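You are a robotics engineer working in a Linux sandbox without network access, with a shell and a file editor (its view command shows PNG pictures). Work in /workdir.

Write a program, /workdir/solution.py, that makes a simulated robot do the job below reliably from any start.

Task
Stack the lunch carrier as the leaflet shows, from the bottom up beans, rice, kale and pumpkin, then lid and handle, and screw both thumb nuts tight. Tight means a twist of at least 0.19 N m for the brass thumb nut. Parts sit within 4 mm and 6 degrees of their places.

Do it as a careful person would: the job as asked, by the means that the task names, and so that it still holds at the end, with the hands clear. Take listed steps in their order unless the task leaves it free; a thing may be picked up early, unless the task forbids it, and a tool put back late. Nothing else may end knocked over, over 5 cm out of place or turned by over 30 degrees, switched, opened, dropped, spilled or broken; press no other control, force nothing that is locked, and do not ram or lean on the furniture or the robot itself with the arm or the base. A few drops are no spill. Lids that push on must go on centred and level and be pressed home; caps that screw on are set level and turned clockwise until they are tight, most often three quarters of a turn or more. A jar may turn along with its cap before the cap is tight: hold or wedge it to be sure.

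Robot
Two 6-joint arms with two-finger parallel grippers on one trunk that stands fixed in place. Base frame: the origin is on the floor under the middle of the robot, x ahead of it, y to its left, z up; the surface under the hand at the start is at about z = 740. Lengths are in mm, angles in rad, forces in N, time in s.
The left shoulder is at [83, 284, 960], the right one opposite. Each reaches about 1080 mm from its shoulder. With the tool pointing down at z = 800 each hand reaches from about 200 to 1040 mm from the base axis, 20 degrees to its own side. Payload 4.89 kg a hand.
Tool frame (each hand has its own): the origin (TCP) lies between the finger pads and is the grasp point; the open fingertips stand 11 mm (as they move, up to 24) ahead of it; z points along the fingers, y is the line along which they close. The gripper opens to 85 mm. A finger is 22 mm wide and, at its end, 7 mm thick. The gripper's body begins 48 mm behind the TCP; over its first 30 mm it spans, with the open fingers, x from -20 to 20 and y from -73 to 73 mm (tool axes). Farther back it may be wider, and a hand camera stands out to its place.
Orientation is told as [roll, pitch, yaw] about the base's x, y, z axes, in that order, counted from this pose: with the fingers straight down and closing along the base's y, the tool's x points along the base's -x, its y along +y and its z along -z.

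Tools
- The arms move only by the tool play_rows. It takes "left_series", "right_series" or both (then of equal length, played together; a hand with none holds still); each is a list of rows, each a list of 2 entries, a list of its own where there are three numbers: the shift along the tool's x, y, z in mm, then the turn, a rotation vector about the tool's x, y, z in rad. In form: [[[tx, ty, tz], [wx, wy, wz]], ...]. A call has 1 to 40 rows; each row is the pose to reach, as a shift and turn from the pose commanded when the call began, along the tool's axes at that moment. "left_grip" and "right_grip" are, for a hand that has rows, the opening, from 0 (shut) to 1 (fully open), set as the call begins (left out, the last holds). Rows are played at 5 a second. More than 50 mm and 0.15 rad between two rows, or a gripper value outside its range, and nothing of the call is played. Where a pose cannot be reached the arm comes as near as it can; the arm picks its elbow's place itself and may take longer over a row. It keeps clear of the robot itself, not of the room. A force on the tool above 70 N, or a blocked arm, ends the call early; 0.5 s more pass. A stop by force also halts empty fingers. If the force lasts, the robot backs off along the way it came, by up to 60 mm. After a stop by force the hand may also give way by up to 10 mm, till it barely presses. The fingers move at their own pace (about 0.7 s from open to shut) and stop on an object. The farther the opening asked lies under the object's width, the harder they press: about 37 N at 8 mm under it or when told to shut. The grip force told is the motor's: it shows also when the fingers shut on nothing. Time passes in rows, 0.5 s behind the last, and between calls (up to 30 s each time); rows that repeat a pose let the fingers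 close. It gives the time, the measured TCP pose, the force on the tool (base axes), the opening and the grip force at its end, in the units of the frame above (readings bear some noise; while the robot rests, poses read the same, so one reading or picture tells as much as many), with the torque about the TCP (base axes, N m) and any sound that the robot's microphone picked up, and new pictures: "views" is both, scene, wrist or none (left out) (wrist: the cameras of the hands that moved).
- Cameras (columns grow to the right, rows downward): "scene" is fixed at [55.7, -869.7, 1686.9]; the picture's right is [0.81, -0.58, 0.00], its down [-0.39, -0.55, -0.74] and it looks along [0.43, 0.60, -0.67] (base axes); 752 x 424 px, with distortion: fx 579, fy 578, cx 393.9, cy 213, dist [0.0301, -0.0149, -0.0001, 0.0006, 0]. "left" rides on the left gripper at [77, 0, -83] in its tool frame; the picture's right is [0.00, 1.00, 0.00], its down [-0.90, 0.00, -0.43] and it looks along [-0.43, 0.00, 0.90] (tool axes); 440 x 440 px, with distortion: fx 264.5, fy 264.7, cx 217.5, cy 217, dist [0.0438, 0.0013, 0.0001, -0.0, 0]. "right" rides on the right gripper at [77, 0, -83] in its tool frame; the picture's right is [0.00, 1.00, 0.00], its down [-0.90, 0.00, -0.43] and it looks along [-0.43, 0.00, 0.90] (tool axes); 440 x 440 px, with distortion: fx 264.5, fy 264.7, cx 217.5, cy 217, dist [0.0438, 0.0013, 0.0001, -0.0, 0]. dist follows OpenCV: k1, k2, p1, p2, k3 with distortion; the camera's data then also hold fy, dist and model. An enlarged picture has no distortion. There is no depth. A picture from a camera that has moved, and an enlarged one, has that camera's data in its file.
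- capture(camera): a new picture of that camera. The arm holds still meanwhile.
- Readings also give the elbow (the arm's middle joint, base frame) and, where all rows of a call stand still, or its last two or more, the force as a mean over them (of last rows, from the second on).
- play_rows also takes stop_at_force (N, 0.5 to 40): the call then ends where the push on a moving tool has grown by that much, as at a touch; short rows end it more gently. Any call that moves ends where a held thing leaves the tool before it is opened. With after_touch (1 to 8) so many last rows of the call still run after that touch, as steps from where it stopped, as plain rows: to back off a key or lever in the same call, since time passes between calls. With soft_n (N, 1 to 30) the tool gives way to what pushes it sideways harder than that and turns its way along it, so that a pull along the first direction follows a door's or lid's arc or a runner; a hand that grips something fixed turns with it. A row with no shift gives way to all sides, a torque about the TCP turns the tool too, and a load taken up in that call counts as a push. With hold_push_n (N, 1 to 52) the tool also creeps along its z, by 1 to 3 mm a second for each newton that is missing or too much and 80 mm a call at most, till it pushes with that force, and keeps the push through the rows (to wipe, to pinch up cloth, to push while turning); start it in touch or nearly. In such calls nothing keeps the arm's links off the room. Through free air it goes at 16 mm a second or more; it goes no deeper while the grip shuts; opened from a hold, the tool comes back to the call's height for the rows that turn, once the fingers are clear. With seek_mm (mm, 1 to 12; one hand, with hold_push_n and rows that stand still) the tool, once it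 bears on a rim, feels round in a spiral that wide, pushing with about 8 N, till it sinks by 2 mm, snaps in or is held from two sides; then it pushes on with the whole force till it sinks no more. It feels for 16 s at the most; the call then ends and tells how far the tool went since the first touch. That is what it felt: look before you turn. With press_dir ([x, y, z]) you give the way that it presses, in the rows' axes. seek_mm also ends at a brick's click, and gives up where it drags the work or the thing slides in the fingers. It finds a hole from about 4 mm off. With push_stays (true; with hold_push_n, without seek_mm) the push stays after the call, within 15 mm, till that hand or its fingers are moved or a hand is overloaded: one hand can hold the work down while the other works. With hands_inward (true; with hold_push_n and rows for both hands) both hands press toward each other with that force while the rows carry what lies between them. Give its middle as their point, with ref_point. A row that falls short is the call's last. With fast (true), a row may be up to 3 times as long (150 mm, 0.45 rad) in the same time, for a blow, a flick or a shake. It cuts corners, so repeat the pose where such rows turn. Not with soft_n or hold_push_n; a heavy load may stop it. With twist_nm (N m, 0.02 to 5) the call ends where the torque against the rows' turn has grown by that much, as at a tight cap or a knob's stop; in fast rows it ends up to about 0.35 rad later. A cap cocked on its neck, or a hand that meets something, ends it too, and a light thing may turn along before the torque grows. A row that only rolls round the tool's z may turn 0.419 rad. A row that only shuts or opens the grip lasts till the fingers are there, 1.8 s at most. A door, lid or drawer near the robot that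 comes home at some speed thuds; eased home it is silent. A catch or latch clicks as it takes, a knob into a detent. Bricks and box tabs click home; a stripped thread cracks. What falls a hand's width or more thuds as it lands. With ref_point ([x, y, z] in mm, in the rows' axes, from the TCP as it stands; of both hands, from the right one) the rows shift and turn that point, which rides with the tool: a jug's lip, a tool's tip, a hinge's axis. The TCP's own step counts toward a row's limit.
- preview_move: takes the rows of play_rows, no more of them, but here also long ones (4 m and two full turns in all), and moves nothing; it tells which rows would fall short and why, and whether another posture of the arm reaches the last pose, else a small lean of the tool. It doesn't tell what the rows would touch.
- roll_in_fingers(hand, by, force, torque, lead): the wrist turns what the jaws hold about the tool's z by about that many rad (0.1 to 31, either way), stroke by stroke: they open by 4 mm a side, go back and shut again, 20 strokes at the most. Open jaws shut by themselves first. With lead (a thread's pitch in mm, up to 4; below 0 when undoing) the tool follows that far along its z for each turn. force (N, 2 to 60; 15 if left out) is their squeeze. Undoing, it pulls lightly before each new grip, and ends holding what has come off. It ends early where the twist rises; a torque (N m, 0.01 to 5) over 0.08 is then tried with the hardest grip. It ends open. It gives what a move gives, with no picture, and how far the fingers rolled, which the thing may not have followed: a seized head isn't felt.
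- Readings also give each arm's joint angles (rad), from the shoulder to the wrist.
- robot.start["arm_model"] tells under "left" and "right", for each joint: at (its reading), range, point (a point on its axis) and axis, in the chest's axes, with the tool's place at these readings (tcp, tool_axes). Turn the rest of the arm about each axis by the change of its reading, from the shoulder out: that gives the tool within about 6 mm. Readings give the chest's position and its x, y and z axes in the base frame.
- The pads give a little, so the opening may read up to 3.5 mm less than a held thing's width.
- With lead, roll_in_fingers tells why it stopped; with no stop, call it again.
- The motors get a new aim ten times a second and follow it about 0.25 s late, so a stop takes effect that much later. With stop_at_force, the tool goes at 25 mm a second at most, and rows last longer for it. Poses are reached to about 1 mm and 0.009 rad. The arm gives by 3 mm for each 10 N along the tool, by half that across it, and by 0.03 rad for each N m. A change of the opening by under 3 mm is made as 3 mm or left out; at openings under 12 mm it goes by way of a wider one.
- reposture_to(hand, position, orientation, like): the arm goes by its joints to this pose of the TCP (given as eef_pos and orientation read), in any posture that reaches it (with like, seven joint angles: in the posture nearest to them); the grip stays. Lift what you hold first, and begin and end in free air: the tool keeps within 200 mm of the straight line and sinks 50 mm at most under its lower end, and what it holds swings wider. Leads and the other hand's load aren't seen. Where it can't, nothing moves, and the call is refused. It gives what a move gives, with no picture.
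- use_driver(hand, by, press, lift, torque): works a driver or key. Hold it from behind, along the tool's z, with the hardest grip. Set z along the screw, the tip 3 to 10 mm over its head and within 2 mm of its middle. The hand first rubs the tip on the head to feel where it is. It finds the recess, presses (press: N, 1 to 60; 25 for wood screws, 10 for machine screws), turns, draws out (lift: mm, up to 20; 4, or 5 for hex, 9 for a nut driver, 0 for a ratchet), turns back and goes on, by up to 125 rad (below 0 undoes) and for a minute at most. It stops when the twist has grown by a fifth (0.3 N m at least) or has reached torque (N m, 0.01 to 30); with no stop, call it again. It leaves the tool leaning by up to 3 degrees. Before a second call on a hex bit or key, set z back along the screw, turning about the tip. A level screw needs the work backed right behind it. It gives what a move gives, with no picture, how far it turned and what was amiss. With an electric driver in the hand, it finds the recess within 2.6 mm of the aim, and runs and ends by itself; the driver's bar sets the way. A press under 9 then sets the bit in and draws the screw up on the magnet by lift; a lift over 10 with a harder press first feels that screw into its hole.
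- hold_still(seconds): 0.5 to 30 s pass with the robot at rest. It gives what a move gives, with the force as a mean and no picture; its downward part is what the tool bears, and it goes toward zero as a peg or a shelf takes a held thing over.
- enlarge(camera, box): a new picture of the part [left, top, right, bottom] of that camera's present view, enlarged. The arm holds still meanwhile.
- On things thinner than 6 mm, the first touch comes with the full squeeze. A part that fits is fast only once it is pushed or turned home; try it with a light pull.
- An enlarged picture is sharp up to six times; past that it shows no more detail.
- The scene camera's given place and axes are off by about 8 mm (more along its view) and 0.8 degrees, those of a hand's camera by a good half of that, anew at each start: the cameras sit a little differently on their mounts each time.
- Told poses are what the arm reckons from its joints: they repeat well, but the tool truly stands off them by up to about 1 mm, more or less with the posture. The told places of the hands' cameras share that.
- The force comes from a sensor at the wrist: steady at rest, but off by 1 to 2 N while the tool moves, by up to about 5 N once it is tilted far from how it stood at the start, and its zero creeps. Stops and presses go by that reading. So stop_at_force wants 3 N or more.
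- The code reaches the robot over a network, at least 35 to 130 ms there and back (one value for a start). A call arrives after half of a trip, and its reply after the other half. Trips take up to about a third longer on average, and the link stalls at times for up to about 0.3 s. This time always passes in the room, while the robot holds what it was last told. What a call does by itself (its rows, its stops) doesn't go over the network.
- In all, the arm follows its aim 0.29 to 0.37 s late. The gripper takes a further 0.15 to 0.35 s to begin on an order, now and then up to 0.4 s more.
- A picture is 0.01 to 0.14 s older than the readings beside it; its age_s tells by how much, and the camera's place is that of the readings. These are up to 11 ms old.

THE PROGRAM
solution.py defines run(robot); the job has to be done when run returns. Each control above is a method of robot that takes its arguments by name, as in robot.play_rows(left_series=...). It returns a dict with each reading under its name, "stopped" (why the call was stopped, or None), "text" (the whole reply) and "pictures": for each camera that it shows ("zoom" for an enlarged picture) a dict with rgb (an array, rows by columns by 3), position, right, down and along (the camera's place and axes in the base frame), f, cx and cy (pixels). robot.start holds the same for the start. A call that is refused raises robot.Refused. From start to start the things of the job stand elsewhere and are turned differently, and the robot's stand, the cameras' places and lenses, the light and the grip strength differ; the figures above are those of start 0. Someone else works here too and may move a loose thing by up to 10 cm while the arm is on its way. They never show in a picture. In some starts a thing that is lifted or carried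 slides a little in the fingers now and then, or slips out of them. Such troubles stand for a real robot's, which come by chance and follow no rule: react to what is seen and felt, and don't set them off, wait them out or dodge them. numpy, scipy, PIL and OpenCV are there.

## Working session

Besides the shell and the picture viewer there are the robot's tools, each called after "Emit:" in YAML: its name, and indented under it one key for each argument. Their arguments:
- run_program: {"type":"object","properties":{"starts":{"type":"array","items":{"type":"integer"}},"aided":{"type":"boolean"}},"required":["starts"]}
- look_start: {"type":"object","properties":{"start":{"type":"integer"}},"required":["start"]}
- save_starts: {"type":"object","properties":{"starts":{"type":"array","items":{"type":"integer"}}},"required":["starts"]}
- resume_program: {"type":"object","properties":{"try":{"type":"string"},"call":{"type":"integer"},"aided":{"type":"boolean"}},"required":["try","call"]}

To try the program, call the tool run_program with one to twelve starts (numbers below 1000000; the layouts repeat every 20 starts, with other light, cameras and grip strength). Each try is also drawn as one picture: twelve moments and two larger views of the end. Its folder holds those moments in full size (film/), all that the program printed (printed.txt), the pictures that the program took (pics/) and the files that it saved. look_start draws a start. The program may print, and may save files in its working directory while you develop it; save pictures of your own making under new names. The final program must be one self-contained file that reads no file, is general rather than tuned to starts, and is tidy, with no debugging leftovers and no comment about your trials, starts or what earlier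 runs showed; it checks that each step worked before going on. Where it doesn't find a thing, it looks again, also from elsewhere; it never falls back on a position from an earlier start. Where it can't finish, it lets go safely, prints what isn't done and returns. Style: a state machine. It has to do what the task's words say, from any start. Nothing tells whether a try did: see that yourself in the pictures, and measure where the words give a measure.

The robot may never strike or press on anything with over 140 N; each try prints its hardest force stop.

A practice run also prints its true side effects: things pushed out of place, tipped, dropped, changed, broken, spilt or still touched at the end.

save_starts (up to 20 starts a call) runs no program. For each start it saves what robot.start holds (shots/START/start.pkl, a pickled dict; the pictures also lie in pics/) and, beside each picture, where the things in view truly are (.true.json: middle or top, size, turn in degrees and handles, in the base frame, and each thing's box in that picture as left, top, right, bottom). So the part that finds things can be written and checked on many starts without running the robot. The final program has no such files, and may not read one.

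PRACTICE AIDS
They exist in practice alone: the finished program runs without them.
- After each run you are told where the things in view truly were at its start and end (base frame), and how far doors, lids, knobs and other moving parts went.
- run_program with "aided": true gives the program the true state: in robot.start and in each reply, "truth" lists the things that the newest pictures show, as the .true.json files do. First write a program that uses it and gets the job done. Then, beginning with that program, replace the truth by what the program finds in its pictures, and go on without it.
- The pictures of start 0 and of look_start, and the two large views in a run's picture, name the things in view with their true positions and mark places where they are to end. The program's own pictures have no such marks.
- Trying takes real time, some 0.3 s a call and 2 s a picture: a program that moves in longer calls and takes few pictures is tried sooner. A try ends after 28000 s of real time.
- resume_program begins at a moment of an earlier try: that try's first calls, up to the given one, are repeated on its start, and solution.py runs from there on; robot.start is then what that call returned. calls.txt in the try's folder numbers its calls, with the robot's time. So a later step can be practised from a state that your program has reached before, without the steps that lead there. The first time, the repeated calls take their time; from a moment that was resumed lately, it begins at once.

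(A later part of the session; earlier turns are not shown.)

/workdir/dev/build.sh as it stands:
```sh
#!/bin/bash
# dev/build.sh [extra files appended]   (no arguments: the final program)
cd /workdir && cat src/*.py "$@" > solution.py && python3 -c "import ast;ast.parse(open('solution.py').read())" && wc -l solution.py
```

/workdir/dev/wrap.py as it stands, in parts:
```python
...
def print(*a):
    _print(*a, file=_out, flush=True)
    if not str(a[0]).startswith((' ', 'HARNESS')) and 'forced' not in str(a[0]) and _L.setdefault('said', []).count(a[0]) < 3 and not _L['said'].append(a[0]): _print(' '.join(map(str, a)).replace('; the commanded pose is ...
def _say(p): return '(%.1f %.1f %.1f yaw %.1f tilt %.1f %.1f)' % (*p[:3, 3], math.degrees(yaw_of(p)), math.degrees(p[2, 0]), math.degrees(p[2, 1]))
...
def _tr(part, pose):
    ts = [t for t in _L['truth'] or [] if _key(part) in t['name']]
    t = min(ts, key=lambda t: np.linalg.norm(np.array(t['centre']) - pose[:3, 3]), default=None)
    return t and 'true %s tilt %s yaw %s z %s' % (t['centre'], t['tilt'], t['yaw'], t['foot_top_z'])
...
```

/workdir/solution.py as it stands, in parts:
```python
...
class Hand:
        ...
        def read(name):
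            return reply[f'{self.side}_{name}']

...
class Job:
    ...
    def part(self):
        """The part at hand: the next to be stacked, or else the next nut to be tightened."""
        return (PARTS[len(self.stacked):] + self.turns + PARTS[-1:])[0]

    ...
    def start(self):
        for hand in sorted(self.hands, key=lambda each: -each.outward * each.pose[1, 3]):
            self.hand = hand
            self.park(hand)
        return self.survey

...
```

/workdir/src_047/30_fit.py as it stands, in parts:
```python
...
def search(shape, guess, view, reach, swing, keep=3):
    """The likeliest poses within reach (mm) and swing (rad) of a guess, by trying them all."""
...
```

```bash
cd /workdir && sed -n 1,310p src/60_job.py
```

```text
# ---------------------------------------------------------------- the job

SURVEYS = [[(715, 270, 0.0), (505, 270, 0.0)],          # TCP x, outward y and yaw, round by round
           [(640, 90, 0.0), (620, 450, 0.0), (400, 300, 0.0)],
           [(700, 200, 0.7), (520, 380, -0.7), (430, 120, 0.3)]]
CALIBRATION = [(-1.9, 30, -50, 1040), (-1.0, 10, 60, 1075), (0.0, -25, 0, 1120),     # yaw, x, y off the frame, z
               (0.0, 20, -70, 1050), (1.0, 35, 0, 1030), (1.9, 15, 55, 1060)]
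STROKE = 0.6            # rad to either side, within which the fingers clear the handle
ROUND_NUT = 35.5        # the opening between two strokes
FREE_STROKES = 24       # take a nut to just above the handle
SNUG, TIGHT, AIM = 0.08, 0.21, 0.26      # N m; TIGHT is the 0.19 asked for plus the sensor's noise
ENDS = [(EAR, 0, 0), (-EAR, 0, 0)]       # a part's holes
HULL = drum(88, 0, 240, radius_y=60)     # encloses the carrier
MOST_STEPS, MOST_SURVEYS = 70, 6         # spent on one part


class Job:
    """A state machine: each state is a method that does one step, checks it and returns the next state."""

    def __init__(self, robot):
        self.robot = robot
        self.hands = [Hand(robot, 'left'), Hand(robot, 'right')]
        self.hand = None            # the one at work; the other is parked
        self.frame = None           # the carrier's pose
        self.lying = {}             # name: pose of each loose part, as last seen
        self.stacked = []
        self.held = None            # the present part's pose in the tool frame, while it is held
        self.tries = 0              # at the rods, left to the present grip
        self.views = []             # of the last survey
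        self.last_seen = None       # the present part's pose, when last made out or lost from the fingers
        self.in_vain = []           # places where the present part was looked for and not found
        self.failed_grips = []      # hand and camera pose of the tries to grip it that came to nothing
        self.surveys = 0            # made for the present part since it was last gripped
        self.steps = 0              # spent on the present part
        self.strokes = 0            # given to the present nut
        self.turns = [PARTS[k] for k in (-1, -2, -1, -2, -1)]       # the nuts, as they are yet to be tightened
        self.twists = {}            # name: the twist that a nut has last borne

    def run(self):
        state = self.start
        while state:
            self.steps += 1
            try:
                state = state()
            except (Setback, self.robot.Refused) as setback:
                print(f'{self.part.name}: {setback}')
                state = {self.finish: None, self.give_up: self.finish}.get(state, self.recover)
            if self.steps > MOST_STEPS and state not in (None, self.finish):
                state = self.give_up

    @property
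    def part(self):
        """The part at hand: the next to be stacked, or else the next nut to be tightened."""
        return (PARTS[len(self.stacked):] + self.turns + PARTS[-1:])[0]

    @property
    def holding(self):
        return self.held is not None and abs(self.hand.gap - self.part.kind.width) < 3

    # ------------------------------------------------------------ helpers

    def park(self, hand):
        hand.rise()
        beside = 0 if self.frame is None else hand.outward * self.frame[1, 3] + 350
        hand.travel(pointing_down(340, hand.outward * max(430, beside), 1180))

    def work_with(self, hand):
        if self.hand not in (None, hand):
            self.park(self.hand)
        self.hand = hand
        return hand

    def let_go(self, opening):
        self.hand.set_jaws(opening)
        self.held, self.hand.load = None, []

    def note_stacked(self):
        self.lying.pop(self.part.name, None)
        self.stacked.append(self.part)
        self.last_seen, self.in_vain, self.steps, self.strokes = None, [], 0, 0

    def on_carrier(self, edges=True):
        """The solids of the parts stacked so far, in the carrier's frame."""
        return [solid for part in self.stacked for solid in moved(part.kind.shape, part.seat, edges)]

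    def obstacles(self):
        solids = moved(FRAME + self.on_carrier(), self.frame)
        for part in PARTS:
            if part.name in self.lying and part is not self.part:
                solids += moved(part.kind.shape, self.lying[part.name])
        return solids

    def place_of_part(self):
        """The spot on the table where the present part's core was last seen."""
        pose = self.lying[self.part.name]
        return upright(*apply(pose, (0, 0, self.part.kind.core))[:2], TABLE, yaw_of(pose))

    def times_in_vain(self, place):
        return sum(distance(place, other) < 25 for other in self.in_vain)

    def hints(self, views):
        """Places that show the present part's colours; far ones and those that were tried in vain come later."""
        def doubt(sighting):
            misfit, place, _ = sighting
            far = 0 if self.last_seen is None else max(0, distance(place, self.last_seen) - 120)
            return misfit + 8 * self.times_in_vain(place) + far / 25

        others = [pose for name, pose in self.lying.items() if name != self.part.name]
        for view in views:
            view.screens += moved(self.on_carrier(), self.frame)
        seen = sorted(sightings(self.part.patches, views, others), key=doubt)
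        return [place for _, place, _ in seen if self.times_in_vain(place) < 3]

    def can_seat(self, hand):
        """Whether that hand reaches the present part's seat with ease."""
        return hand.spare_reach(pointing_down(*(self.frame @ self.part.seat)[:2, 3], 1000)) > 30

    def best_grip(self, grips):
        """The hand and grip that keep farthest from other things and from the arm's limits, and the room they have."""
        kind, solids, options = self.part.kind, self.obstacles(), [(math.inf, self.hand, None, -math.inf)]
        for grip in grips:
            pose = self.lying[self.part.name] @ grip
            tilt_left = lean_of(righted(inverse(grip)) @ inverse(grip))
            for hand in (hand for hand in self.hands if hand.wrist_turn(pose) < 2.7):
                back = hand.backed_off(pose, 55)
                way = [pose, back] + [hand.at_height(back, z) for z in (870, 930, 990) if z > back[2, 3]]
                leeway = min(hand.leeway(pose), hand.leeway(pose @ rigid((0, 0, -20))))
                room = leeway if leeway < 0 else min(hand.clearance(step, kind.opening, solids) for step in way)
                failures = sum(other is hand and distance(camera, pose @ hand.mount) < 12 for other, camera in self.failed_grips)
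                cost = (1000 * (room < 0) - 150 * self.can_seat(hand) + 200 * tilt_left + 120 * failures - 4 * min(room, 25)
                        - min(leeway, 50) - 0.03 * hand.spare_reach(pose) + 4 * hand.wrist_turn(pose) - 5 * (hand is self.hand)
                        + 0.3 * max(hand.bulk(pose, kind.opening)[0][:, 0].max(), 830))
                options.append((cost, hand, grip, room))
        return min(options, key=lambda option: option[0])[1:]

    def free_place(self):
        """The tool's pose that has the held part on the table, clear of everything else and handy for its seat."""
        hand, solids, options = self.hand, self.obstacles(), []
        users = [hand] if self.can_seat(hand) else self.hands
        tilt = righted(self.held)
        aside = 1.0 if lean_of(tilt @ self.held) > 0.2 else 0.0      # should it fall back, it lies another way round
        height = TABLE - extent(gripper_shape(hand.gap) + hand.load, tilt)[:, 2].min()
        for x, y in itertools.product(range(420, CLEAR_X + 1, 40), range(-480, 481, 40)):
            tool = upright(x, y, height, hand.heading(upright(x, y, 0)) + aside) @ tilt
            if all(user.leeway(tool) > 60 and distance(tool, upright(*user.base)) > 440 for user in users):
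                room = min(solid.distance_to([(tool @ self.held)[:3, 3]])[0] for solid in solids)
                beyond = max(0, hand.bulk(tool, hand.gap)[0][:, 0].max() - 770)
                clearance = min(user.clearance(tool, hand.gap, solids) for user in users)
                worth = min(room, 150) + 3 * min(clearance, 30) - 3 * beyond
                options.append((worth - 0.05 * distance(tool, hand.pose), tool))
        return max(options, key=lambda option: option[0])[1]

    def measure_grip(self):
        """Find how the part sits in the fingers, where it may have slid or swung."""
        hand, kind = self.hand, self.part.kind
        if not self.holding:
            raise Setback('it is no longer in the fingers')
        hand.load = []
        shape = moved(kind.shape, self.held)
        view = hand.look(extent(shape, hand.pose, 5))
        hand.load = shape
        pads = rigid((0, 0, 15))
        shape = moved(shape, inverse(pads))
        slack = (2, 0.7, 2, 0.01, 0.04, 0.03) if kind.swing else (2, 0.7, 2, 0.005, 0.02, 0.001)
        found = fit(shape, hand.pose @ pads, [view], slack, (8, 5, 3, 2, 1.5, 1, 1))
        if found.match < 0.8:
            starts = [rigid((0, 0, slide), (0, swing, 0)) for slide in (0, 4, 8, 12) for swing in (-0.16, -0.08, 0, 0.08, 0.16)]
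            fits = [fit(shape, hand.pose @ pads @ start, [view], slack, (8, 5, 3, 2, 1.5, 1)) for start in starts]
            found = max([found] + fits, key=lambda each: each.match)
        if found.match < 0.5:
            raise Setback('its place in the fingers cannot be made out')
        self.held = inverse(hand.pose) @ found.pose @ inverse(pads) @ self.held
        hand.load = moved(kind.shape, self.held)

    def hover(self, points, yaw, above):
        """Go to where the camera sees these points best, with fingers and load above that height.

        A load is lifted only once it is beside the carrier, so that it never has far to fall on the way.
        """
        hand = self.hand
        lowest = above + extent(gripper_shape(hand.gap) + hand.load, np.eye(4))[:, 2].max() + 18
        pose = hand.vantage(points, yaw, lowest)
        if hand.load and hand.pose[2, 3] < lowest - 60:
            hand.skim(pose, [HULL.moved(self.frame)])
        if not hand.load and distance(hand.pose, pose) > 160:
            hand.rise()
            hand.travel(hand.at_height(pose, max(CARRY_HEIGHT, pose[2, 3])))
        elif hand.pose[2, 3] < lowest - 3:
            hand.travel(hand.at_height(hand.pose, lowest))
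        hand.travel(pose)

    def find_carrier(self, yaw):
        """Search widely for the carrier, from one side after another."""
        hand, whole = self.hand, FRAME + self.on_carrier()
        for turn in (0, 0.8, -0.8):
            around = extent([drum(130, 0, 120)], self.frame)
            self.hover(around, yaw + turn, TABLE + 260)
            view = hand.look()
            found = max((locate(whole, self.frame, view, STANDING, reach, swing) for reach, swing in ((40, 0.4), (125, 1.2))),
                        key=lambda each: each.match)
            if found.match > FAIR_MATCH:
                self.frame = upright(*found.pose[:2, 3], TABLE, yaw_of(found.pose))
                return
        raise Setback('the carrier is not to be seen')

    def look_at_carrier(self, points, yaw, extra=()):
        """View all of the carrier from where these points of it are seen best; gives the view and its pose in it.

        extra: solids that may be on it besides the parts stacked so far.
        """
        whole = FRAME + self.on_carrier()
        shapes = [whole, whole + list(extra)] if extra else [whole]
        for _ in range(2):
            bounds = extent(shapes[-1], self.frame, 8)
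            self.hover(apply(self.frame, points), yaw, bounds[:, 2].max() - 8)
            view = self.hand.look(bounds)
            found = max((locate(shape, self.frame, view, (3, 3, 1, 0.004, 0.004, 0.05), 8, 0.1) for shape in shapes),
                        key=lambda each: each.match)
            if found.match > FAIR_MATCH:
                return view, found.pose
            self.find_carrier(yaw)
        raise Setback('the carrier cannot be made out')

    def sight_rods(self, yaw):
        """Correct the carrier's pose by a close look at both rods' tips."""
        tips = [extent(ROD_TIP, upright(x, 0, 0), 4) for x in (EAR, -EAR)]
        view, pose = self.look_at_carrier(np.concatenate(tips), yaw)
        views = [view] + [self.hand.look(apply(pose, 1.5 * tip - 0.5 * tip.mean(0))) for tip in tips]
        found = fit(FRAME + self.on_carrier(edges=False), pose, views, (1.5, 1.5, 1, 0.004, 0.004, 0.02), (6, 4, 2.5, 1.5, 1))
        if found.match < 0.45:
            raise Setback('the rods cannot be made out')
        self.frame = upright(*apply(found.pose, (0, 0, ROD_TOP))[:2], TABLE, yaw_of(found.pose))

    def sight_axis(self, yaw, nut_on):
        """Correct where the present nut's rod stands by a look from above, at its tip or at the nut on it."""
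        axis = upright(self.part.seat[0, 3], 0, 0)
        shape = moved(NUT, upright(0, 0, 180 if self.part in self.stacked else 184)) if nut_on else TOP_EAR
        _, pose = self.look_at_carrier(extent(shape, axis, 4), yaw)
        view = self.hand.look(extent(shape, pose @ axis, 6))
        found = locate(shape, pose @ axis, view, (1.5, 1.5, 2, 0.001, 0.001, 0.001), 2.5, 0)
        if found.match < 0.45:
            raise Setback('its rod cannot be made out')
        rod = found.pose if nut_on else rod_in_hole(view, found.pose)
        self.frame = upright(*rod[:2, 3], TABLE, yaw_of(pose)) @ inverse(axis)

    def tool_over_seat(self, height):
        """The tool's pose that has the held part level over its seat, with its holes that high over the rods."""
        part, hand = self.part, self.hand
        seat = self.frame @ part.seat
        seat[2, 3] = TABLE + ROD_TOP + height - part.kind.mouth
        if part.kind is NUTS:
            tool = self.nut_pose(STROKE)
            return shifted(tool, *(seat - tool @ self.held)[:3, 3])
        poses = [seat @ upright(0, 0, 0, turn) @ inverse(self.held) for turn in (0, math.pi)]
        return min(poses, key=lambda pose: hand.wrist_turn(pose) - 0.03 * min(hand.spare_reach(pose), 50))

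    def height_over_seat(self):
        return (self.hand.pose @ self.held)[2, 3] - TABLE - self.part.seat[2, 3]

    def nut_pose(self, turn=0.0):
        """The tool's pose on the present nut as it sits on its rod, turned that far from the middle of its stroke."""
        yaw = wrapped(yaw_of(self.frame), self.hand.heading(self.frame), math.pi)
        return pointing_down(*(self.frame @ self.part.seat)[:2, 3], TABLE + 207.5, yaw + turn)

    def straddle_nut(self):
        """Bring the open fingers round the present nut on its rod."""
        hand = self.work_with(max(self.hands, key=lambda each: (self.can_seat(each), each is self.hand)))
        self.sight_axis(yaw_of(self.nut_pose()), nut_on=True)
        hand.travel(hand.at_height(self.nut_pose(), hand.pose[2, 3]), ROUND_NUT)
        hand.settle(shifted(self.nut_pose(), dz=25))
        if hand.lower(25, 5, 5):
            raise Setback('the fingers met something on their way down')

    def stroke(self, steps=1):
        """Give the nut one clockwise stroke, in so many steps, or until it bears the twist aimed for.

        Gives the twist that it has borne: of several readings, the second highest.
        """
        hand, twists = self.hand, []
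        force, idle = hand.regrip(yaw_of(self.nut_pose(STROKE)), ROUND_NUT)
        count = math.ceil(3 / steps)
        turn = [rigid(turn=(0, 0, 2 * STROKE / steps * (k + 1) / count)) for k in range(count)]
        while len(twists) < steps and sum(twist >= AIM for twist in twists) < 2:
            hand.play(turn if twists else [np.eye(4)] * 4 + turn, 0)
            if abs(hand.gap - NUTS.width) > 3:
                raise Setback('the fingers find no nut on the rod')
            twists.append(hand.twist - idle)
        hand.yield_to(hand.force - force)
        return sorted(twists)[-2:][0]

    # ------------------------------------------------------------ states

    def start(self):
        for hand in sorted(self.hands, key=lambda each: -each.outward * each.pose[1, 3]):
            self.hand = hand
            self.park(hand)
        return self.survey

    def survey(self):
        """Look over the whole table, from new places each round."""
        if self.surveys >= MOST_SURVEYS:
            print(f'The {"frame" if self.frame is None else self.part.name} is nowhere to be had.')
            return self.give_up
        self.views = []
        for hand in sorted(self.hands, key=lambda each: each is not self.hand):
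            self.work_with(hand).rise()
            for x, y, yaw in SURVEYS[self.surveys % len(SURVEYS)]:
                hand.travel(hand.at_height(pointing_down(x, hand.outward * y, 0, hand.outward * yaw), 1180), 85)
```

```bash
cd /workdir && sed -n 311,600p src/60_job.py; cat dev/wrap.py
```

```text
                self.views.append((hand, hand.look()))
        self.surveys += 1
        if self.frame is None:
            self.frame = find(FRAME, FRAME_PATCHES, math.pi / 2, [view for _, view in self.views])
            return self.survey if self.frame is None else self.calibrate
        return self.list_parts

    def calibrate(self):
        """Find how each hand's camera sits on its mount, by looking at the empty frame from all round."""
        for hand in sorted(self.hands, key=lambda each: each is not self.hand):
            self.work_with(hand)
            views, pose = [], self.frame
            for yaw, x, y, z in CALIBRATION:
                goal = pointing_down(*self.frame[:2, 3], z, hand.heading(self.frame) + yaw) @ rigid((-x, -y, 0))
                hand.travel(hand.at_height(goal, z))
                views.append(hand.look(extent(FRAME, pose, 10)))
                if len(views) == 1:
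                    pose = locate(FRAME, pose, views[0], STANDING, 25, 0.15).pose
                found = fit(FRAME, pose, views, (8, 8, 0.02, 0.001, 0.001, 0.03), FAR, (4, 4, 4, 0.007, 0.007, 0.007))
                pose, hand.mount = found.pose, found.mount
                for view in views:
                    view.mount = hand.mount
            if min(fit(FRAME, pose, [view], STANDING, (1.5, 1)).match for view in views) < FAIR_MATCH:
                hand.mount, self.frame = CAMERA_MOUNT, None
                raise Setback('the looks at the frame do not agree')
            self.frame = upright(*pose[:2, 3], TABLE, yaw_of(pose))
        return self.list_parts

    def list_parts(self):
        """Note where the survey shows the loose parts, or at least the present one's colours."""
        for hand, view in self.views:
            view.mount = hand.mount
        views, self.lying = [view for _, view in self.views], {}
        for part in PARTS[len(self.stacked):]:
            pose = find(part.kind.shape, part.patches, part.kind.swing, views, [self.frame, *self.lying.values()])
            if pose is not None and self.times_in_vain(pose) < 3:
                self.lying[part.name] = pose
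        lost = self.last_seen is not None and self.part.name not in self.lying
        for place in self.hints(views)[:1]:
            self.lying.setdefault(self.part.name, place)
        return self.search_stack if lost else self.approach

    def approach(self):
        """Go over the part and see where and how it lies now."""
        part = self.part
        if part.name not in self.lying:
            return self.survey
        before = self.lying[part.name] = self.place_of_part()
        hand = self.work_with(self.best_grip(part.kind.grips)[0])
        hand.rise()
        yaw = hand.heading(before) + (0, 1.2, -1.2)[self.times_in_vain(before) % 3]
        hand.travel(hand.within_reach(pointing_down(*before[:2, 3], CARRY_HEIGHT, yaw)), part.kind.opening)
        for place in self.hints([hand.look()])[:4]:
            view = hand.look(extent([drum(105 if part.kind.swing else 35, 0, part.patches[0].height)], place))
            view.screens += self.obstacles()
            found = make_out(part, place, view)
            if found.match > GOOD_MATCH and found.evidence > ENOUGH_EVIDENCE:
                self.lying[part.name] = self.last_seen = found.pose
                return self.pick
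            if distance(place, before) > 25:
                self.in_vain.append(place)
        self.in_vain.append(before)
        return self.survey

    def pick(self):
        """Look once more from close by, then grip the part and lift it just over the other loose things."""
        name, kind = self.part.name, self.part.kind
        hand, grip, room = self.best_grip(kind.grips if lean_of(self.lying[name]) < 0.55 else [])
        usual = room >= 0
        if not usual:
            hand, grip, room = self.best_grip(makeshift_grips(kind, self.lying[name]))
        if room < 0:
            print(f'{name}: no hand can get at it')
            self.in_vain.append(self.place_of_part())
            return self.survey
        self.failed_grips.append((hand, self.lying[name] @ grip @ hand.mount))
        self.work_with(hand).rise()
        hand.travel(hand.at_height(hand.backed_off(self.lying[name] @ grip, 55), CARRY_HEIGHT), kind.opening)
        for _ in range(3):
            before = self.lying[name]
            hand.settle(hand.backed_off(before @ grip, 55), 1.0)
            view = hand.look(extent(kind.shape, before, 8))
            view.screens += self.obstacles()
            swing = 0.1 if kind.swing or 0.55 < lean_of(before) < 2.5 else 0.0
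            found = or_askew(kind, refit(kind, before, view, 6, swing), view, 6, swing)
            if found.match < FAIR_MATCH:
                self.in_vain.append(self.place_of_part())
                raise Setback('it is not where it was seen')
            self.lying[name] = found.pose
            if distance(found.pose, before) < 3:
                break
        goal = self.lying[name] @ grip
        hand.settle(hand.backed_off(goal, 42), 0.5)
        if hand.go(goal, 5, stop_at_force=5):
            raise Setback('the fingers met something on their way down')
        hand.set_jaws(0)
        if abs(hand.gap - kind.width) > 2.5:
            raise Setback(f'the fingers shut at {hand.gap:.1f} mm')
        self.held, self.tries = inverse(grip), 3 if usual and self.can_seat(hand) else 0
        self.surveys, self.in_vain, self.failed_grips = 0, [], []
        hand.load = moved(kind.shape, self.held)
        tallest = max(extent(part.kind.shape, np.eye(4))[:, 2].max() for part in PARTS[len(self.stacked) + 1:] + PARTS[-1:])
        hand.travel(hand.at_height(hand.pose, hand.pose[2, 3] + max(55, tallest + 22)))
        if not self.tries:
            return self.put_down
        self.measure_grip()
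        return self.align

    def align(self):
        """Bring the part's holes right over the rods."""
        hand, part = self.hand, self.part
        self.tries -= 1
        yaw = yaw_of(self.tool_over_seat(0))
        if part.kind is NUTS:
            self.sight_axis(yaw, nut_on=False)
        else:
            self.sight_rods(yaw)
        goal = self.tool_over_seat(12)
        if hand.pose[2, 3] > goal[2, 3] + 20:
            hand.travel(hand.at_height(goal, hand.pose[2, 3]))
        hand.travel(goal)
        self.measure_grip()
        hand.settle(self.tool_over_seat(4))
        return self.set_nut if part.kind is NUTS else self.thread

    def thread(self):
        """Lower the part down the rods until it rests on its seat."""
        hand, before = self.hand, self.held
        stopped = hand.lower(10, 2, 3)
        self.measure_grip()
        given = apply(before, ENDS) - apply(self.held, ENDS)
        if stopped or max(np.abs(given[:, :2]).max(), given[:, 2].max()) > 2.5:
            raise Setback('its holes missed the rods')
        stopped = self.height_over_seat() > 8 and hand.lower(self.height_over_seat() - 6, 5, 6)
        if not stopped:
            stopped = hand.lower(self.height_over_seat() + 7, 1.5, 5)
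        if self.height_over_seat() > 3:
            self.measure_grip()
        if self.height_over_seat() > 4.5:
            raise Setback(f'it stops {self.height_over_seat():.0f} mm short of its seat')
        if not stopped:
            raise Setback('no seat is to be felt under it')
        self.let_go(self.part.kind.opening)
        hand.rise()
        return self.inspect

    def search_stack(self):
        """See whether a part that fell has come to rest askew on the stack or hangs on a rod."""
        part, seat = self.part, self.frame @ self.part.seat
        if part.kind is NUTS:
            return self.inspect
        bounds = extent([drum(100, part.seat[2, 3], ROD_TOP + 15)], self.frame)
        self.hover(bounds, self.hand.heading(seat) + (0, 1.2, -1.2)[self.surveys % 3], TABLE + 260)
        view = self.hand.look(bounds)
        view.screens += moved(FRAME + self.on_carrier(), self.frame)
        heights = np.arange(4, ROD_TOP + 10 - part.kind.mouth - part.seat[2, 3], 20)
        fits = [refit(part.kind, shifted(seat, dz=dz), view, 42, 0.6, ASKEW) for dz in heights]
        found = max([Fit(seat)] + [each for each in fits if each.pose[2, 3] > seat[2, 3] - 8], key=lambda each: each.evidence)
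        if found.match < GOOD_MATCH or np.abs(apply(found.pose, ENDS) - apply(seat, ENDS)).max() < 4:
            return self.inspect
        self.lying[part.name] = self.last_seen = found.pose
        return self.pick

    def inspect(self):
        """See whether the part sits where it belongs."""
        part = self.part
        seated = moved(part.kind.shape, part.seat)
        view, pose = self.look_at_carrier(extent(seated, np.eye(4)), yaw_of(self.hand.pose), seated)
        self.frame = upright(*pose[:2, 3], TABLE, yaw_of(pose))
        seat = self.frame @ part.seat
        view = self.hand.look(extent(part.kind.shape, seat, 8))
        view.screens += moved(FRAME + self.on_carrier(), self.frame)
        found = locate(part.kind.shape, seat, view, (2, 2, 3, 0.02, 0.02, 0.03), 4, min(part.kind.swing, 0.05))
        if found.match < FAIR_MATCH or np.linalg.norm((found.pose - seat)[:3, 3]) > (6 if part.kind is NUTS else 4):
            print(f'{part.name}: it is not on its seat')
            return self.approach
        if part.kind is NUTS:
            return self.regain_nut
        self.note_stacked()
        return self.approach

    def regain_nut(self):
        """Take up the work on a nut that sits on its rod."""
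        self.straddle_nut()
        self.hand.regrip(yaw_of(self.nut_pose(STROKE)), ROUND_NUT)
        self.hand.set_jaws(0)
        self.hand.push_and_turn(2 * STROKE)
        self.let_go(ROUND_NUT)
        return self.run_down

    def set_nut(self):
        """Set the nut on its rod and start it under a light push; if it perches on the tip, feel for the rod."""
        hand = self.hand
        hand.lower(14, 1.5, 4)
        if self.holding:
            hand.push_and_turn(2 * STROKE)
        if self.holding and self.height_over_seat() > 1.8:
            hand.play([np.eye(4)] * 3, hold_push_n=6, seek_mm=4)
        if not self.holding or self.height_over_seat() > 1.8:
            raise Setback('it does not go onto its rod')
        self.let_go(ROUND_NUT)
        self.strokes = 0
        return self.run_down

    def run_down(self):
        """Turn the nut most of the way down, so that the handle stays level until both nuts are on."""
        hand = self.hand
        hand.settle(shifted(hand.pose, dz=self.nut_pose()[2, 3] - hand.pose[2, 3]))
        while self.strokes < FREE_STROKES and self.stroke() < TIGHT:
            self.strokes += 1
            if self.strokes == 10 and not hand.lower(-6, 0.7, 3):
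                self.held = inverse(self.nut_pose()) @ self.frame @ self.part.seat
                raise Setback('it comes off with a light pull')
        hand.set_jaws(ROUND_NUT)
        hand.rise()
        self.note_stacked()
        return self.tighten if len(self.stacked) == len(PARTS) else self.approach

    def tighten(self):
        """Tighten the next nut in turn; the very first turn only makes it snug."""
        self.straddle_nut()
        first_turn, twist = not self.twists, 0.0
        for _ in range(0 if self.part.name in self.twists else 36):
            twist = self.stroke()
            if twist >= SNUG:
                break
        twists = [twist]
        while not first_turn and len(twists) < 9 and max(twists) < AIM and sum(each >= TIGHT for each in twists) < 2:
            twists.append(self.stroke(steps=20))
        self.hand.set_jaws(ROUND_NUT)
        self.twists[self.part.name] = max(twists)
        self.turns.pop(0)
        self.steps = 0
        return self.tighten if self.turns else self.finish

    def put_down(self):
        """Set the part on the table, as nearly upright as can be, to take it afresh."""
        hand, goal = self.hand, self.free_place()
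        hand.skim(goal, [HULL.moved(self.frame)])
        if distance(hand.pose, goal) > 20:
            hand.rise()
            hand.travel(hand.at_height(pointing_down(*goal[:3, 3], yaw_of(goal)), CARRY_HEIGHT))
        hand.travel(shifted(goal, dz=75))
        hand.lower(66, 5, 5) or hand.lower(16, 1.5, 3)
        self.lying[self.part.name] = self.last_seen = goal @ self.held
        self.let_go(self.part.kind.opening)
        hand.rise()
        return self.approach

    def recover(self):
        """After a setback: go on with what is still in the fingers, or else get clear and look."""
        hand = self.hand
        if self.holding:
            hand.rise()
            return self.align if self.tries > 0 else self.put_down
        if self.held is not None:
            self.lying[self.part.name] = self.last_seen = hand.pose @ self.held
        at_carrier = self.frame is not None and distance(hand.pose, self.frame) < 200
        self.let_go(max(hand.gap, ROUND_NUT if self.part.kind is NUTS else self.part.kind.opening))
        hand.rise()
        if len(self.stacked) == len(PARTS):
            return self.tighten
        return self.search_stack if at_carrier else self.approach

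    def give_up(self):
        """Leave nothing in the fingers."""
        if self.holding:
            self.put_down()
        self.let_go(max(self.hand.gap, ROUND_NUT))
        return self.finish

    def finish(self):
        """Tell what is left undone, if anything, and take the hands clear."""
        for part in PARTS:
            if part not in self.stacked:
                print(f'Not done: the {part.name} is not in its place.')
            elif part.kind is NUTS and self.twists.get(part.name, 0.0) < TIGHT:
                print(f'Not done: the {part.name} is not known to be tight.')
            elif part.kind is NUTS:
                print(f'The {part.name} bears {self.twists[part.name]:.2f} N m.')
        self.park(self.hand)


def run(robot):
    Job(robot).run()


# ======== development wrapper ========
import pickle, time, traceback
_L = dict(log=[], reply=None, truth=None, state='', clock=0)
_print = print; _out = open('dev.txt', 'w')
def print(*a):
    _print(*a, file=_out, flush=True)
    if not str(a[0]).startswith((' ', 'HARNESS')) and 'forced' not in str(a[0]) and _L.setdefault('said', []).count(a[0]) < 3 and not _L['said'].append(a[0]): _print(' '.join(map(str, a)).replace('; the commanded pose is now the measured one', '')[:150] if 'Traceback' not in str(a[0]) else a[0])
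def _say(p): return '(%.1f %.1f %.1f yaw %.1f tilt %.1f %.1f)' % (*p[:3, 3], math.degrees(yaw_of(p)), math.degrees(p[2, 0]), math.degrees(p[2, 1]))
def _true(name, near=None):
    ts = [t for t in _L['truth'] or [] if name in t['name']]
    if not ts: return None
    ps = [upright(*t['centre'][:2], t['foot_top_z'][0], math.radians(t['yaw'])) for t in ts]
    return min(ps, key=lambda p: 0 if near is None else np.linalg.norm((p - near)[:3, 3]))
def _err(pose, name):
    t = _true(name, pose)
    if t is None: return ''
    d = (pose - t)[:3, 3]
    return 'err[%.1f %.1f %.1f %.1f]' % (*d, 0 if 'nut' in name else math.degrees(wrapped(yaw_of(pose) - yaw_of(t), 0, math.pi)))
def _key(part): return [w for w in ('bean', 'rice', 'kale', 'pumpkin', 'lid', 'handle', 'nut') if w in part.name][0]
def _hook(cls, name, after):
    f = getattr(cls, name)
    def g(self, *a, **k):
        r = f(self, *a, **k); after(self, r, *a, **k); return r
    g.__name__ = name; setattr(cls, name, g)
_fit = fit
def fit(*a, **k):
    r = _fit(*a, **k); _L.setdefault('m', []).append(r.match); return r
_locate = locate
def locate(*a, **k):
    m = list(_L.get('m', [])); r = _locate(*a, **k); _L['m'] = m + [r.match]; return r
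def _m():
    m = _L.get('m', []); _L['m'] = []
    return 'm ' + ' '.join('%.2f' % x for x in (m if len(m) < 6 else [m[0], max(m), m[-1]]))
def _snap(job, name):
    d = {k: v for k, v in job.__dict__.items() if k not in ('robot', 'views', 'hands', 'hand', 'stacked', 'turns', 'failed_grips')}; d['turns'] = len(job.turns)
    hs = [{k: v for k, v in h.__dict__.items() if k not in ('robot', 'load', 'lens')} for h in job.hands]
    _L.setdefault('snaps', {}).setdefault(_L.get('n', 0), (name, pickle.dumps((d, hs, len(job.stacked), job.hand and job.hand.side))))
    _L['lens'] = [{k: v for k, v in h.lens.items() if k in ('rgb', 'f', 'cx', 'cy')} for h in job.hands]
def _restore(robot, run, n):
    snaps, lens = pickle.load(open(f'/workdir/runs/{run}/snaps.pkl', 'rb'))
    name, blob = snaps[n]; d, hs, count, side = pickle.loads(blob)
    job = Job.__new__(Job); job.__dict__.update(last_seen=None, tries=3, failed_grips=[], in_vain=[], surveys=0, steps=0); job.__dict__.update(d); job.robot = robot; job.views = []; job.hands = []; job.stacked = PARTS[:count]; job.turns = [PARTS[k] for k in (-1, -2, -1, -2, -1)][5 - d['turns']:]
    reply = robot.hold_still(seconds=0.5)
    for h, l in zip(hs, lens):
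        hand = Hand.__new__(Hand); hand.__dict__.update(h); hand.robot = robot; hand.lens = l; hand.load = []; hand.note(reply); job.hands.append(hand)
    job.hand = next((h for h in job.hands if h.side == side), None)
    if job.held is not None: job.hand.load = moved(job.part.kind.shape, job.held)
    _L['job'] = job
    return job, name
def _state(name):
    f = getattr(Job, name)
    def g(self):
        _L['state'] = name; _L['job'] = self; _L['m'] = []; _L['r'] = []
        print(' %5.0f #%d %s %s %s' % (_L['clock'], _L.get('n', 0), name, self.part.name, self.hand.side if self.hand else ''))
        _snap(self, name)
        r = f(self)
        if name == 'calibrate':
            for h in self.hands:
                d = inverse(CAMERA_MOUNT) @ h.mount; print('    mount', np.round(d[:3, 3], 1), np.round(turn_of(d) * 1000, 1))
            print('    frame', _say(self.frame), _err(self.frame, 'frame'), _m())
        if name in ('run_down', 'tighten'): print('    strokes', ' '.join(_L.pop('st', [])), 'grip', _L.get('gf'))
        if name == 'inspect': print('    ', _m())
        if name == 'search_stack': print('    on stack', _rs(False), r.__name__, _say(self.lying[self.part.name]), _tr(self.part, self.frame))
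        if name == 'pick': print('    close', _rs(False))
        return r
    g.__name__ = name; setattr(Job, name, g)
for _n in [n for n in 'start survey calibrate list_parts approach pick align thread set_nut run_down search_stack inspect tighten recover put_down regain_nut finish give_up'.split() if hasattr(Job, n)]: _state(_n)
_hook(Job, 'measure_grip', lambda s, r: print('    held', _say(inverse(s.held) ), 'gap %.1f' % s.hand.gap, _err(s.hand.pose @ s.held, _key(s.part)), _m()))
for _n in ('sight_rods', 'sight_axis', 'find_carrier'): _hook(Job, _n, lambda s, r, *a, **k: print('    carrier', _say(s.frame), _err(s.frame, 'frame'), _m()))
def _stroked(s, r, steps=1):
    h = s.hand; _L.setdefault('st', []).append('%s%.2f/%.0f' % ('S' * (steps > 1), r, np.linalg.norm(h.force[:2])) if r > 0.065 or np.linalg.norm(h.force[:2]) > 3 else '.'); _L['gf'] = _L['reply'].get(h.side + '_grip_force')
_hook(Job, 'stroke', _stroked)
def _played(s, r, rows, *a, **k):
    if _L['state'] == 'tighten' and 0.01 < turn_of(rows[-1])[2] < 0.13 and a == (0,): _L.setdefault('st', []).append('%.0f' % (100 * s.twist))
_hook(Hand, 'play', _played)
_hook(Job, 'best_grip', lambda s, r, g: _L['state'] == 'pick' and print('    grip', r[0].side, r[1] is not None and _say(s.lying[s.part.name] @ r[1]), 'room %.0f' % r[2]))
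_hook(Hand, 'skim', lambda s, r, goal, solids: print('    skim to', _say(s.pose), 'left %.0f' % distance(s.pose, goal)))
def _tr(part, pose):
    ts = [t for t in _L['truth'] or [] if _key(part) in t['name']]
    t = min(ts, key=lambda t: np.linalg.norm(np.array(t['centre']) - pose[:3, 3]), default=None)
    return t and 'true %s tilt %s yaw %s z %s' % (t['centre'], t['tilt'], t['yaw'], t['foot_top_z'])
_make_out, _refit = make_out, refit
def refit(kind, guess, *a):
    r = _refit(kind, guess, *a); _L.setdefault('r', []).append((round(math.degrees(lean_of(r.pose))), r.match, r.evidence)); return r
def _rs(best=True):
    r = _L.pop('r', [])
    if best: r = [max((x for x in r if x[0] == t), key=lambda x: x[2]) for t in dict.fromkeys(x[0] for x in r)]
    return ' '.join('%d:%.2f/%.0f' % x for x in r)
def make_out(part, place, view):
    _L['r'] = []; r = _make_out(part, place, view)
    print('    made out', _rs(), 'at', np.round(apply(r.pose, (0, 0, part.kind.core))), _tr(part, r.pose)); return r
_hook(Hand, 'lower', lambda s, r, *a: print('    lower', np.round(a, 1), 'z %.1f' % s.pose[2, 3], 'F', s.force, (r or '')[:60]))
def _looked(s, v, *a):
    j = _L.get('job'); p = _L['reply']['pictures']['zoom']
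    _L['log'].append(dict(state=_L['state'], part=j.part.name, side=s.side, pic=p, truth=_L['truth'], tool=v.carrier, mount=v.mount, gap=s.gap, held=j.held,
                          frame=j.frame, stacked=len(j.stacked), lying=dict(j.lying), n=_L.get('n')))
_hook(Hand, 'look', _looked)
class _Robot:
    def __init__(self, r): self.r = r; self.start = r.start; self.Refused = r.Refused
    def __getattr__(self, n):
        f = getattr(self.r, n)
        def g(**k):
            r = f(**k); _L['reply'] = r; _L['clock'] = r.get('clock', _L['clock']); _L['n'] = _L.get('n', 0) + 1
            if n == 'enlarge': _L['truth'] = r.get('truth')
            if r.get('stopped') and 'stop_at_force' not in k and 'twist_nm' not in k: print('    STOP', r['stopped'][:150])
            for line in r.get('text', '').split('\n'):
                if any(w in line for w in ('thud', 'crack', 'short')) and n != 'enlarge': print('    TEXT', line[:160], *([r.get(_L['job'].hand.side + k) for k in ('_eef_pos', '_orientation', '_joint angles')] if 'short' in line else []))
            return r
        return g
_run = run
def run(robot):
    try: _run(_Robot(robot))
    except Exception: print(traceback.format_exc())
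    pickle.dump(_L['log'], open('log.pkl', 'wb')); pickle.dump((_L.get('snaps'), _L.get('lens')), open('snaps.pkl', 'wb'))
    print('end clock', _L['clock'], 'calls', _L.get('n'), 'pictures', len(_L['log']))
```

```bash
cd /workdir && python3 - <<'E'
import re
p='src/30_fit.py'; s=open(p).read()
print(repr(s[:30]))
if not s.startswith('\n\n'): open(p,'w').write('\n'+s)
p='dev/wrap.py'; s=open(p).read()
s=s.replace("r.__name__, _say(self.lying[self.part.name]), _tr(self.part, self.frame))","r.__name__, self.part.name in self.lying and _say(self.lying[self.part.name]), _tr(self.part, self.frame))")
open(p,'w').write(s)
E
dev/build.sh && python3 -m pyflakes solution.py 2>&1 | head; python3 - <<'E'
import ast,re,collections
s=open('/workdir/solution.py').read(); t=ast.parse(s)
names=set()
for n in ast.walk(t):
    if isinstance(n,(ast.FunctionDef,ast.ClassDef)): names.add(n.name)
    if isinstance(n,ast.Name) and isinstance(n.ctx,ast.Store): names.add(n.id)
    if isinstance(n,ast.Attribute) and isinstance(n.ctx,ast.Store): names.add(n.attr)
    if isinstance(n,ast.arg): names.add(n.arg)
    if isinstance(n,ast.alias): names.add((n.asname or n.name).split('.')[0])
loads=collections.Counter()
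for n in ast.walk(t):
    if isinstance(n,ast.Name) and isinstance(n.ctx,ast.Load): loads[n.id]+=1
    if isinstance(n,ast.Attribute) and isinstance(n.ctx,ast.Load): loads[n.attr]+=1
print('never read:',[n for n in names if not loads[n]])
print('longest line',max(map(len,s.split('\n'))), sum(len(l)>120 for l in s.split('\n')))
print([l for l in s.split('\n') if re.search(r'open\(|truth|pickle|run \d|start \d|TODO|debug',l)])
print([m.start() for m in re.finditer(r'[^\n]\n\n# ------', s)])
E
grep -n "^# ----" -B3 solution.py | head -50
```

```text
'\n# ---------------------------'
1345 solution.py
python3.13: No module named pyflakes
never read: ['__init__', '_']
longest line 129 13
[]
[]
17-WRIST = (0, 0, -242)    # in the tool frame
18-
19-
20:# ---------------------------------------------------------------- poses (4 x 4)
--
74-    return float(np.linalg.norm(a[:2, 3] - b[:2, 3]))
75-
76-
77:# ---------------------------------------------------------------- shapes
--
210-                        link(heel, (55 + 7 * share, -63.5 - 24 * share), 9))
211-
212-
213:# ---------------------------------------------------------------- fitting shapes to pictures
--
390-    return hole @ rigid(shifts[np.argmax((tip - gap).sum(1))])
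391-
392-
393:# ---------------------------------------------------------------- spotting things by their colours
--
434-    return [(cost, *place[:2]) for cost, place, shown in zip(misfit[lows], places, view.shows(places)) if shown]
435-
436-
437:# ---------------------------------------------------------------- the parts
--
552-    return min(tools, key=lambda tool: lean_of(tool @ held))
553-
554-
555:# ---------------------------------------------------------------- one arm
--
750-
751-
752-
753:# ---------------------------------------------------------------- the job
```

```bash
cd /workdir && python3 - <<'E'
p='src/50_hand.py'; s=open(p).read().rstrip('\n')+'\n'; open(p,'w').write(s)
E
rm -rf src_051 && cp -r src src_051 && dev/build.sh dev/wrap.py
```

```text
1461 solution.py
```

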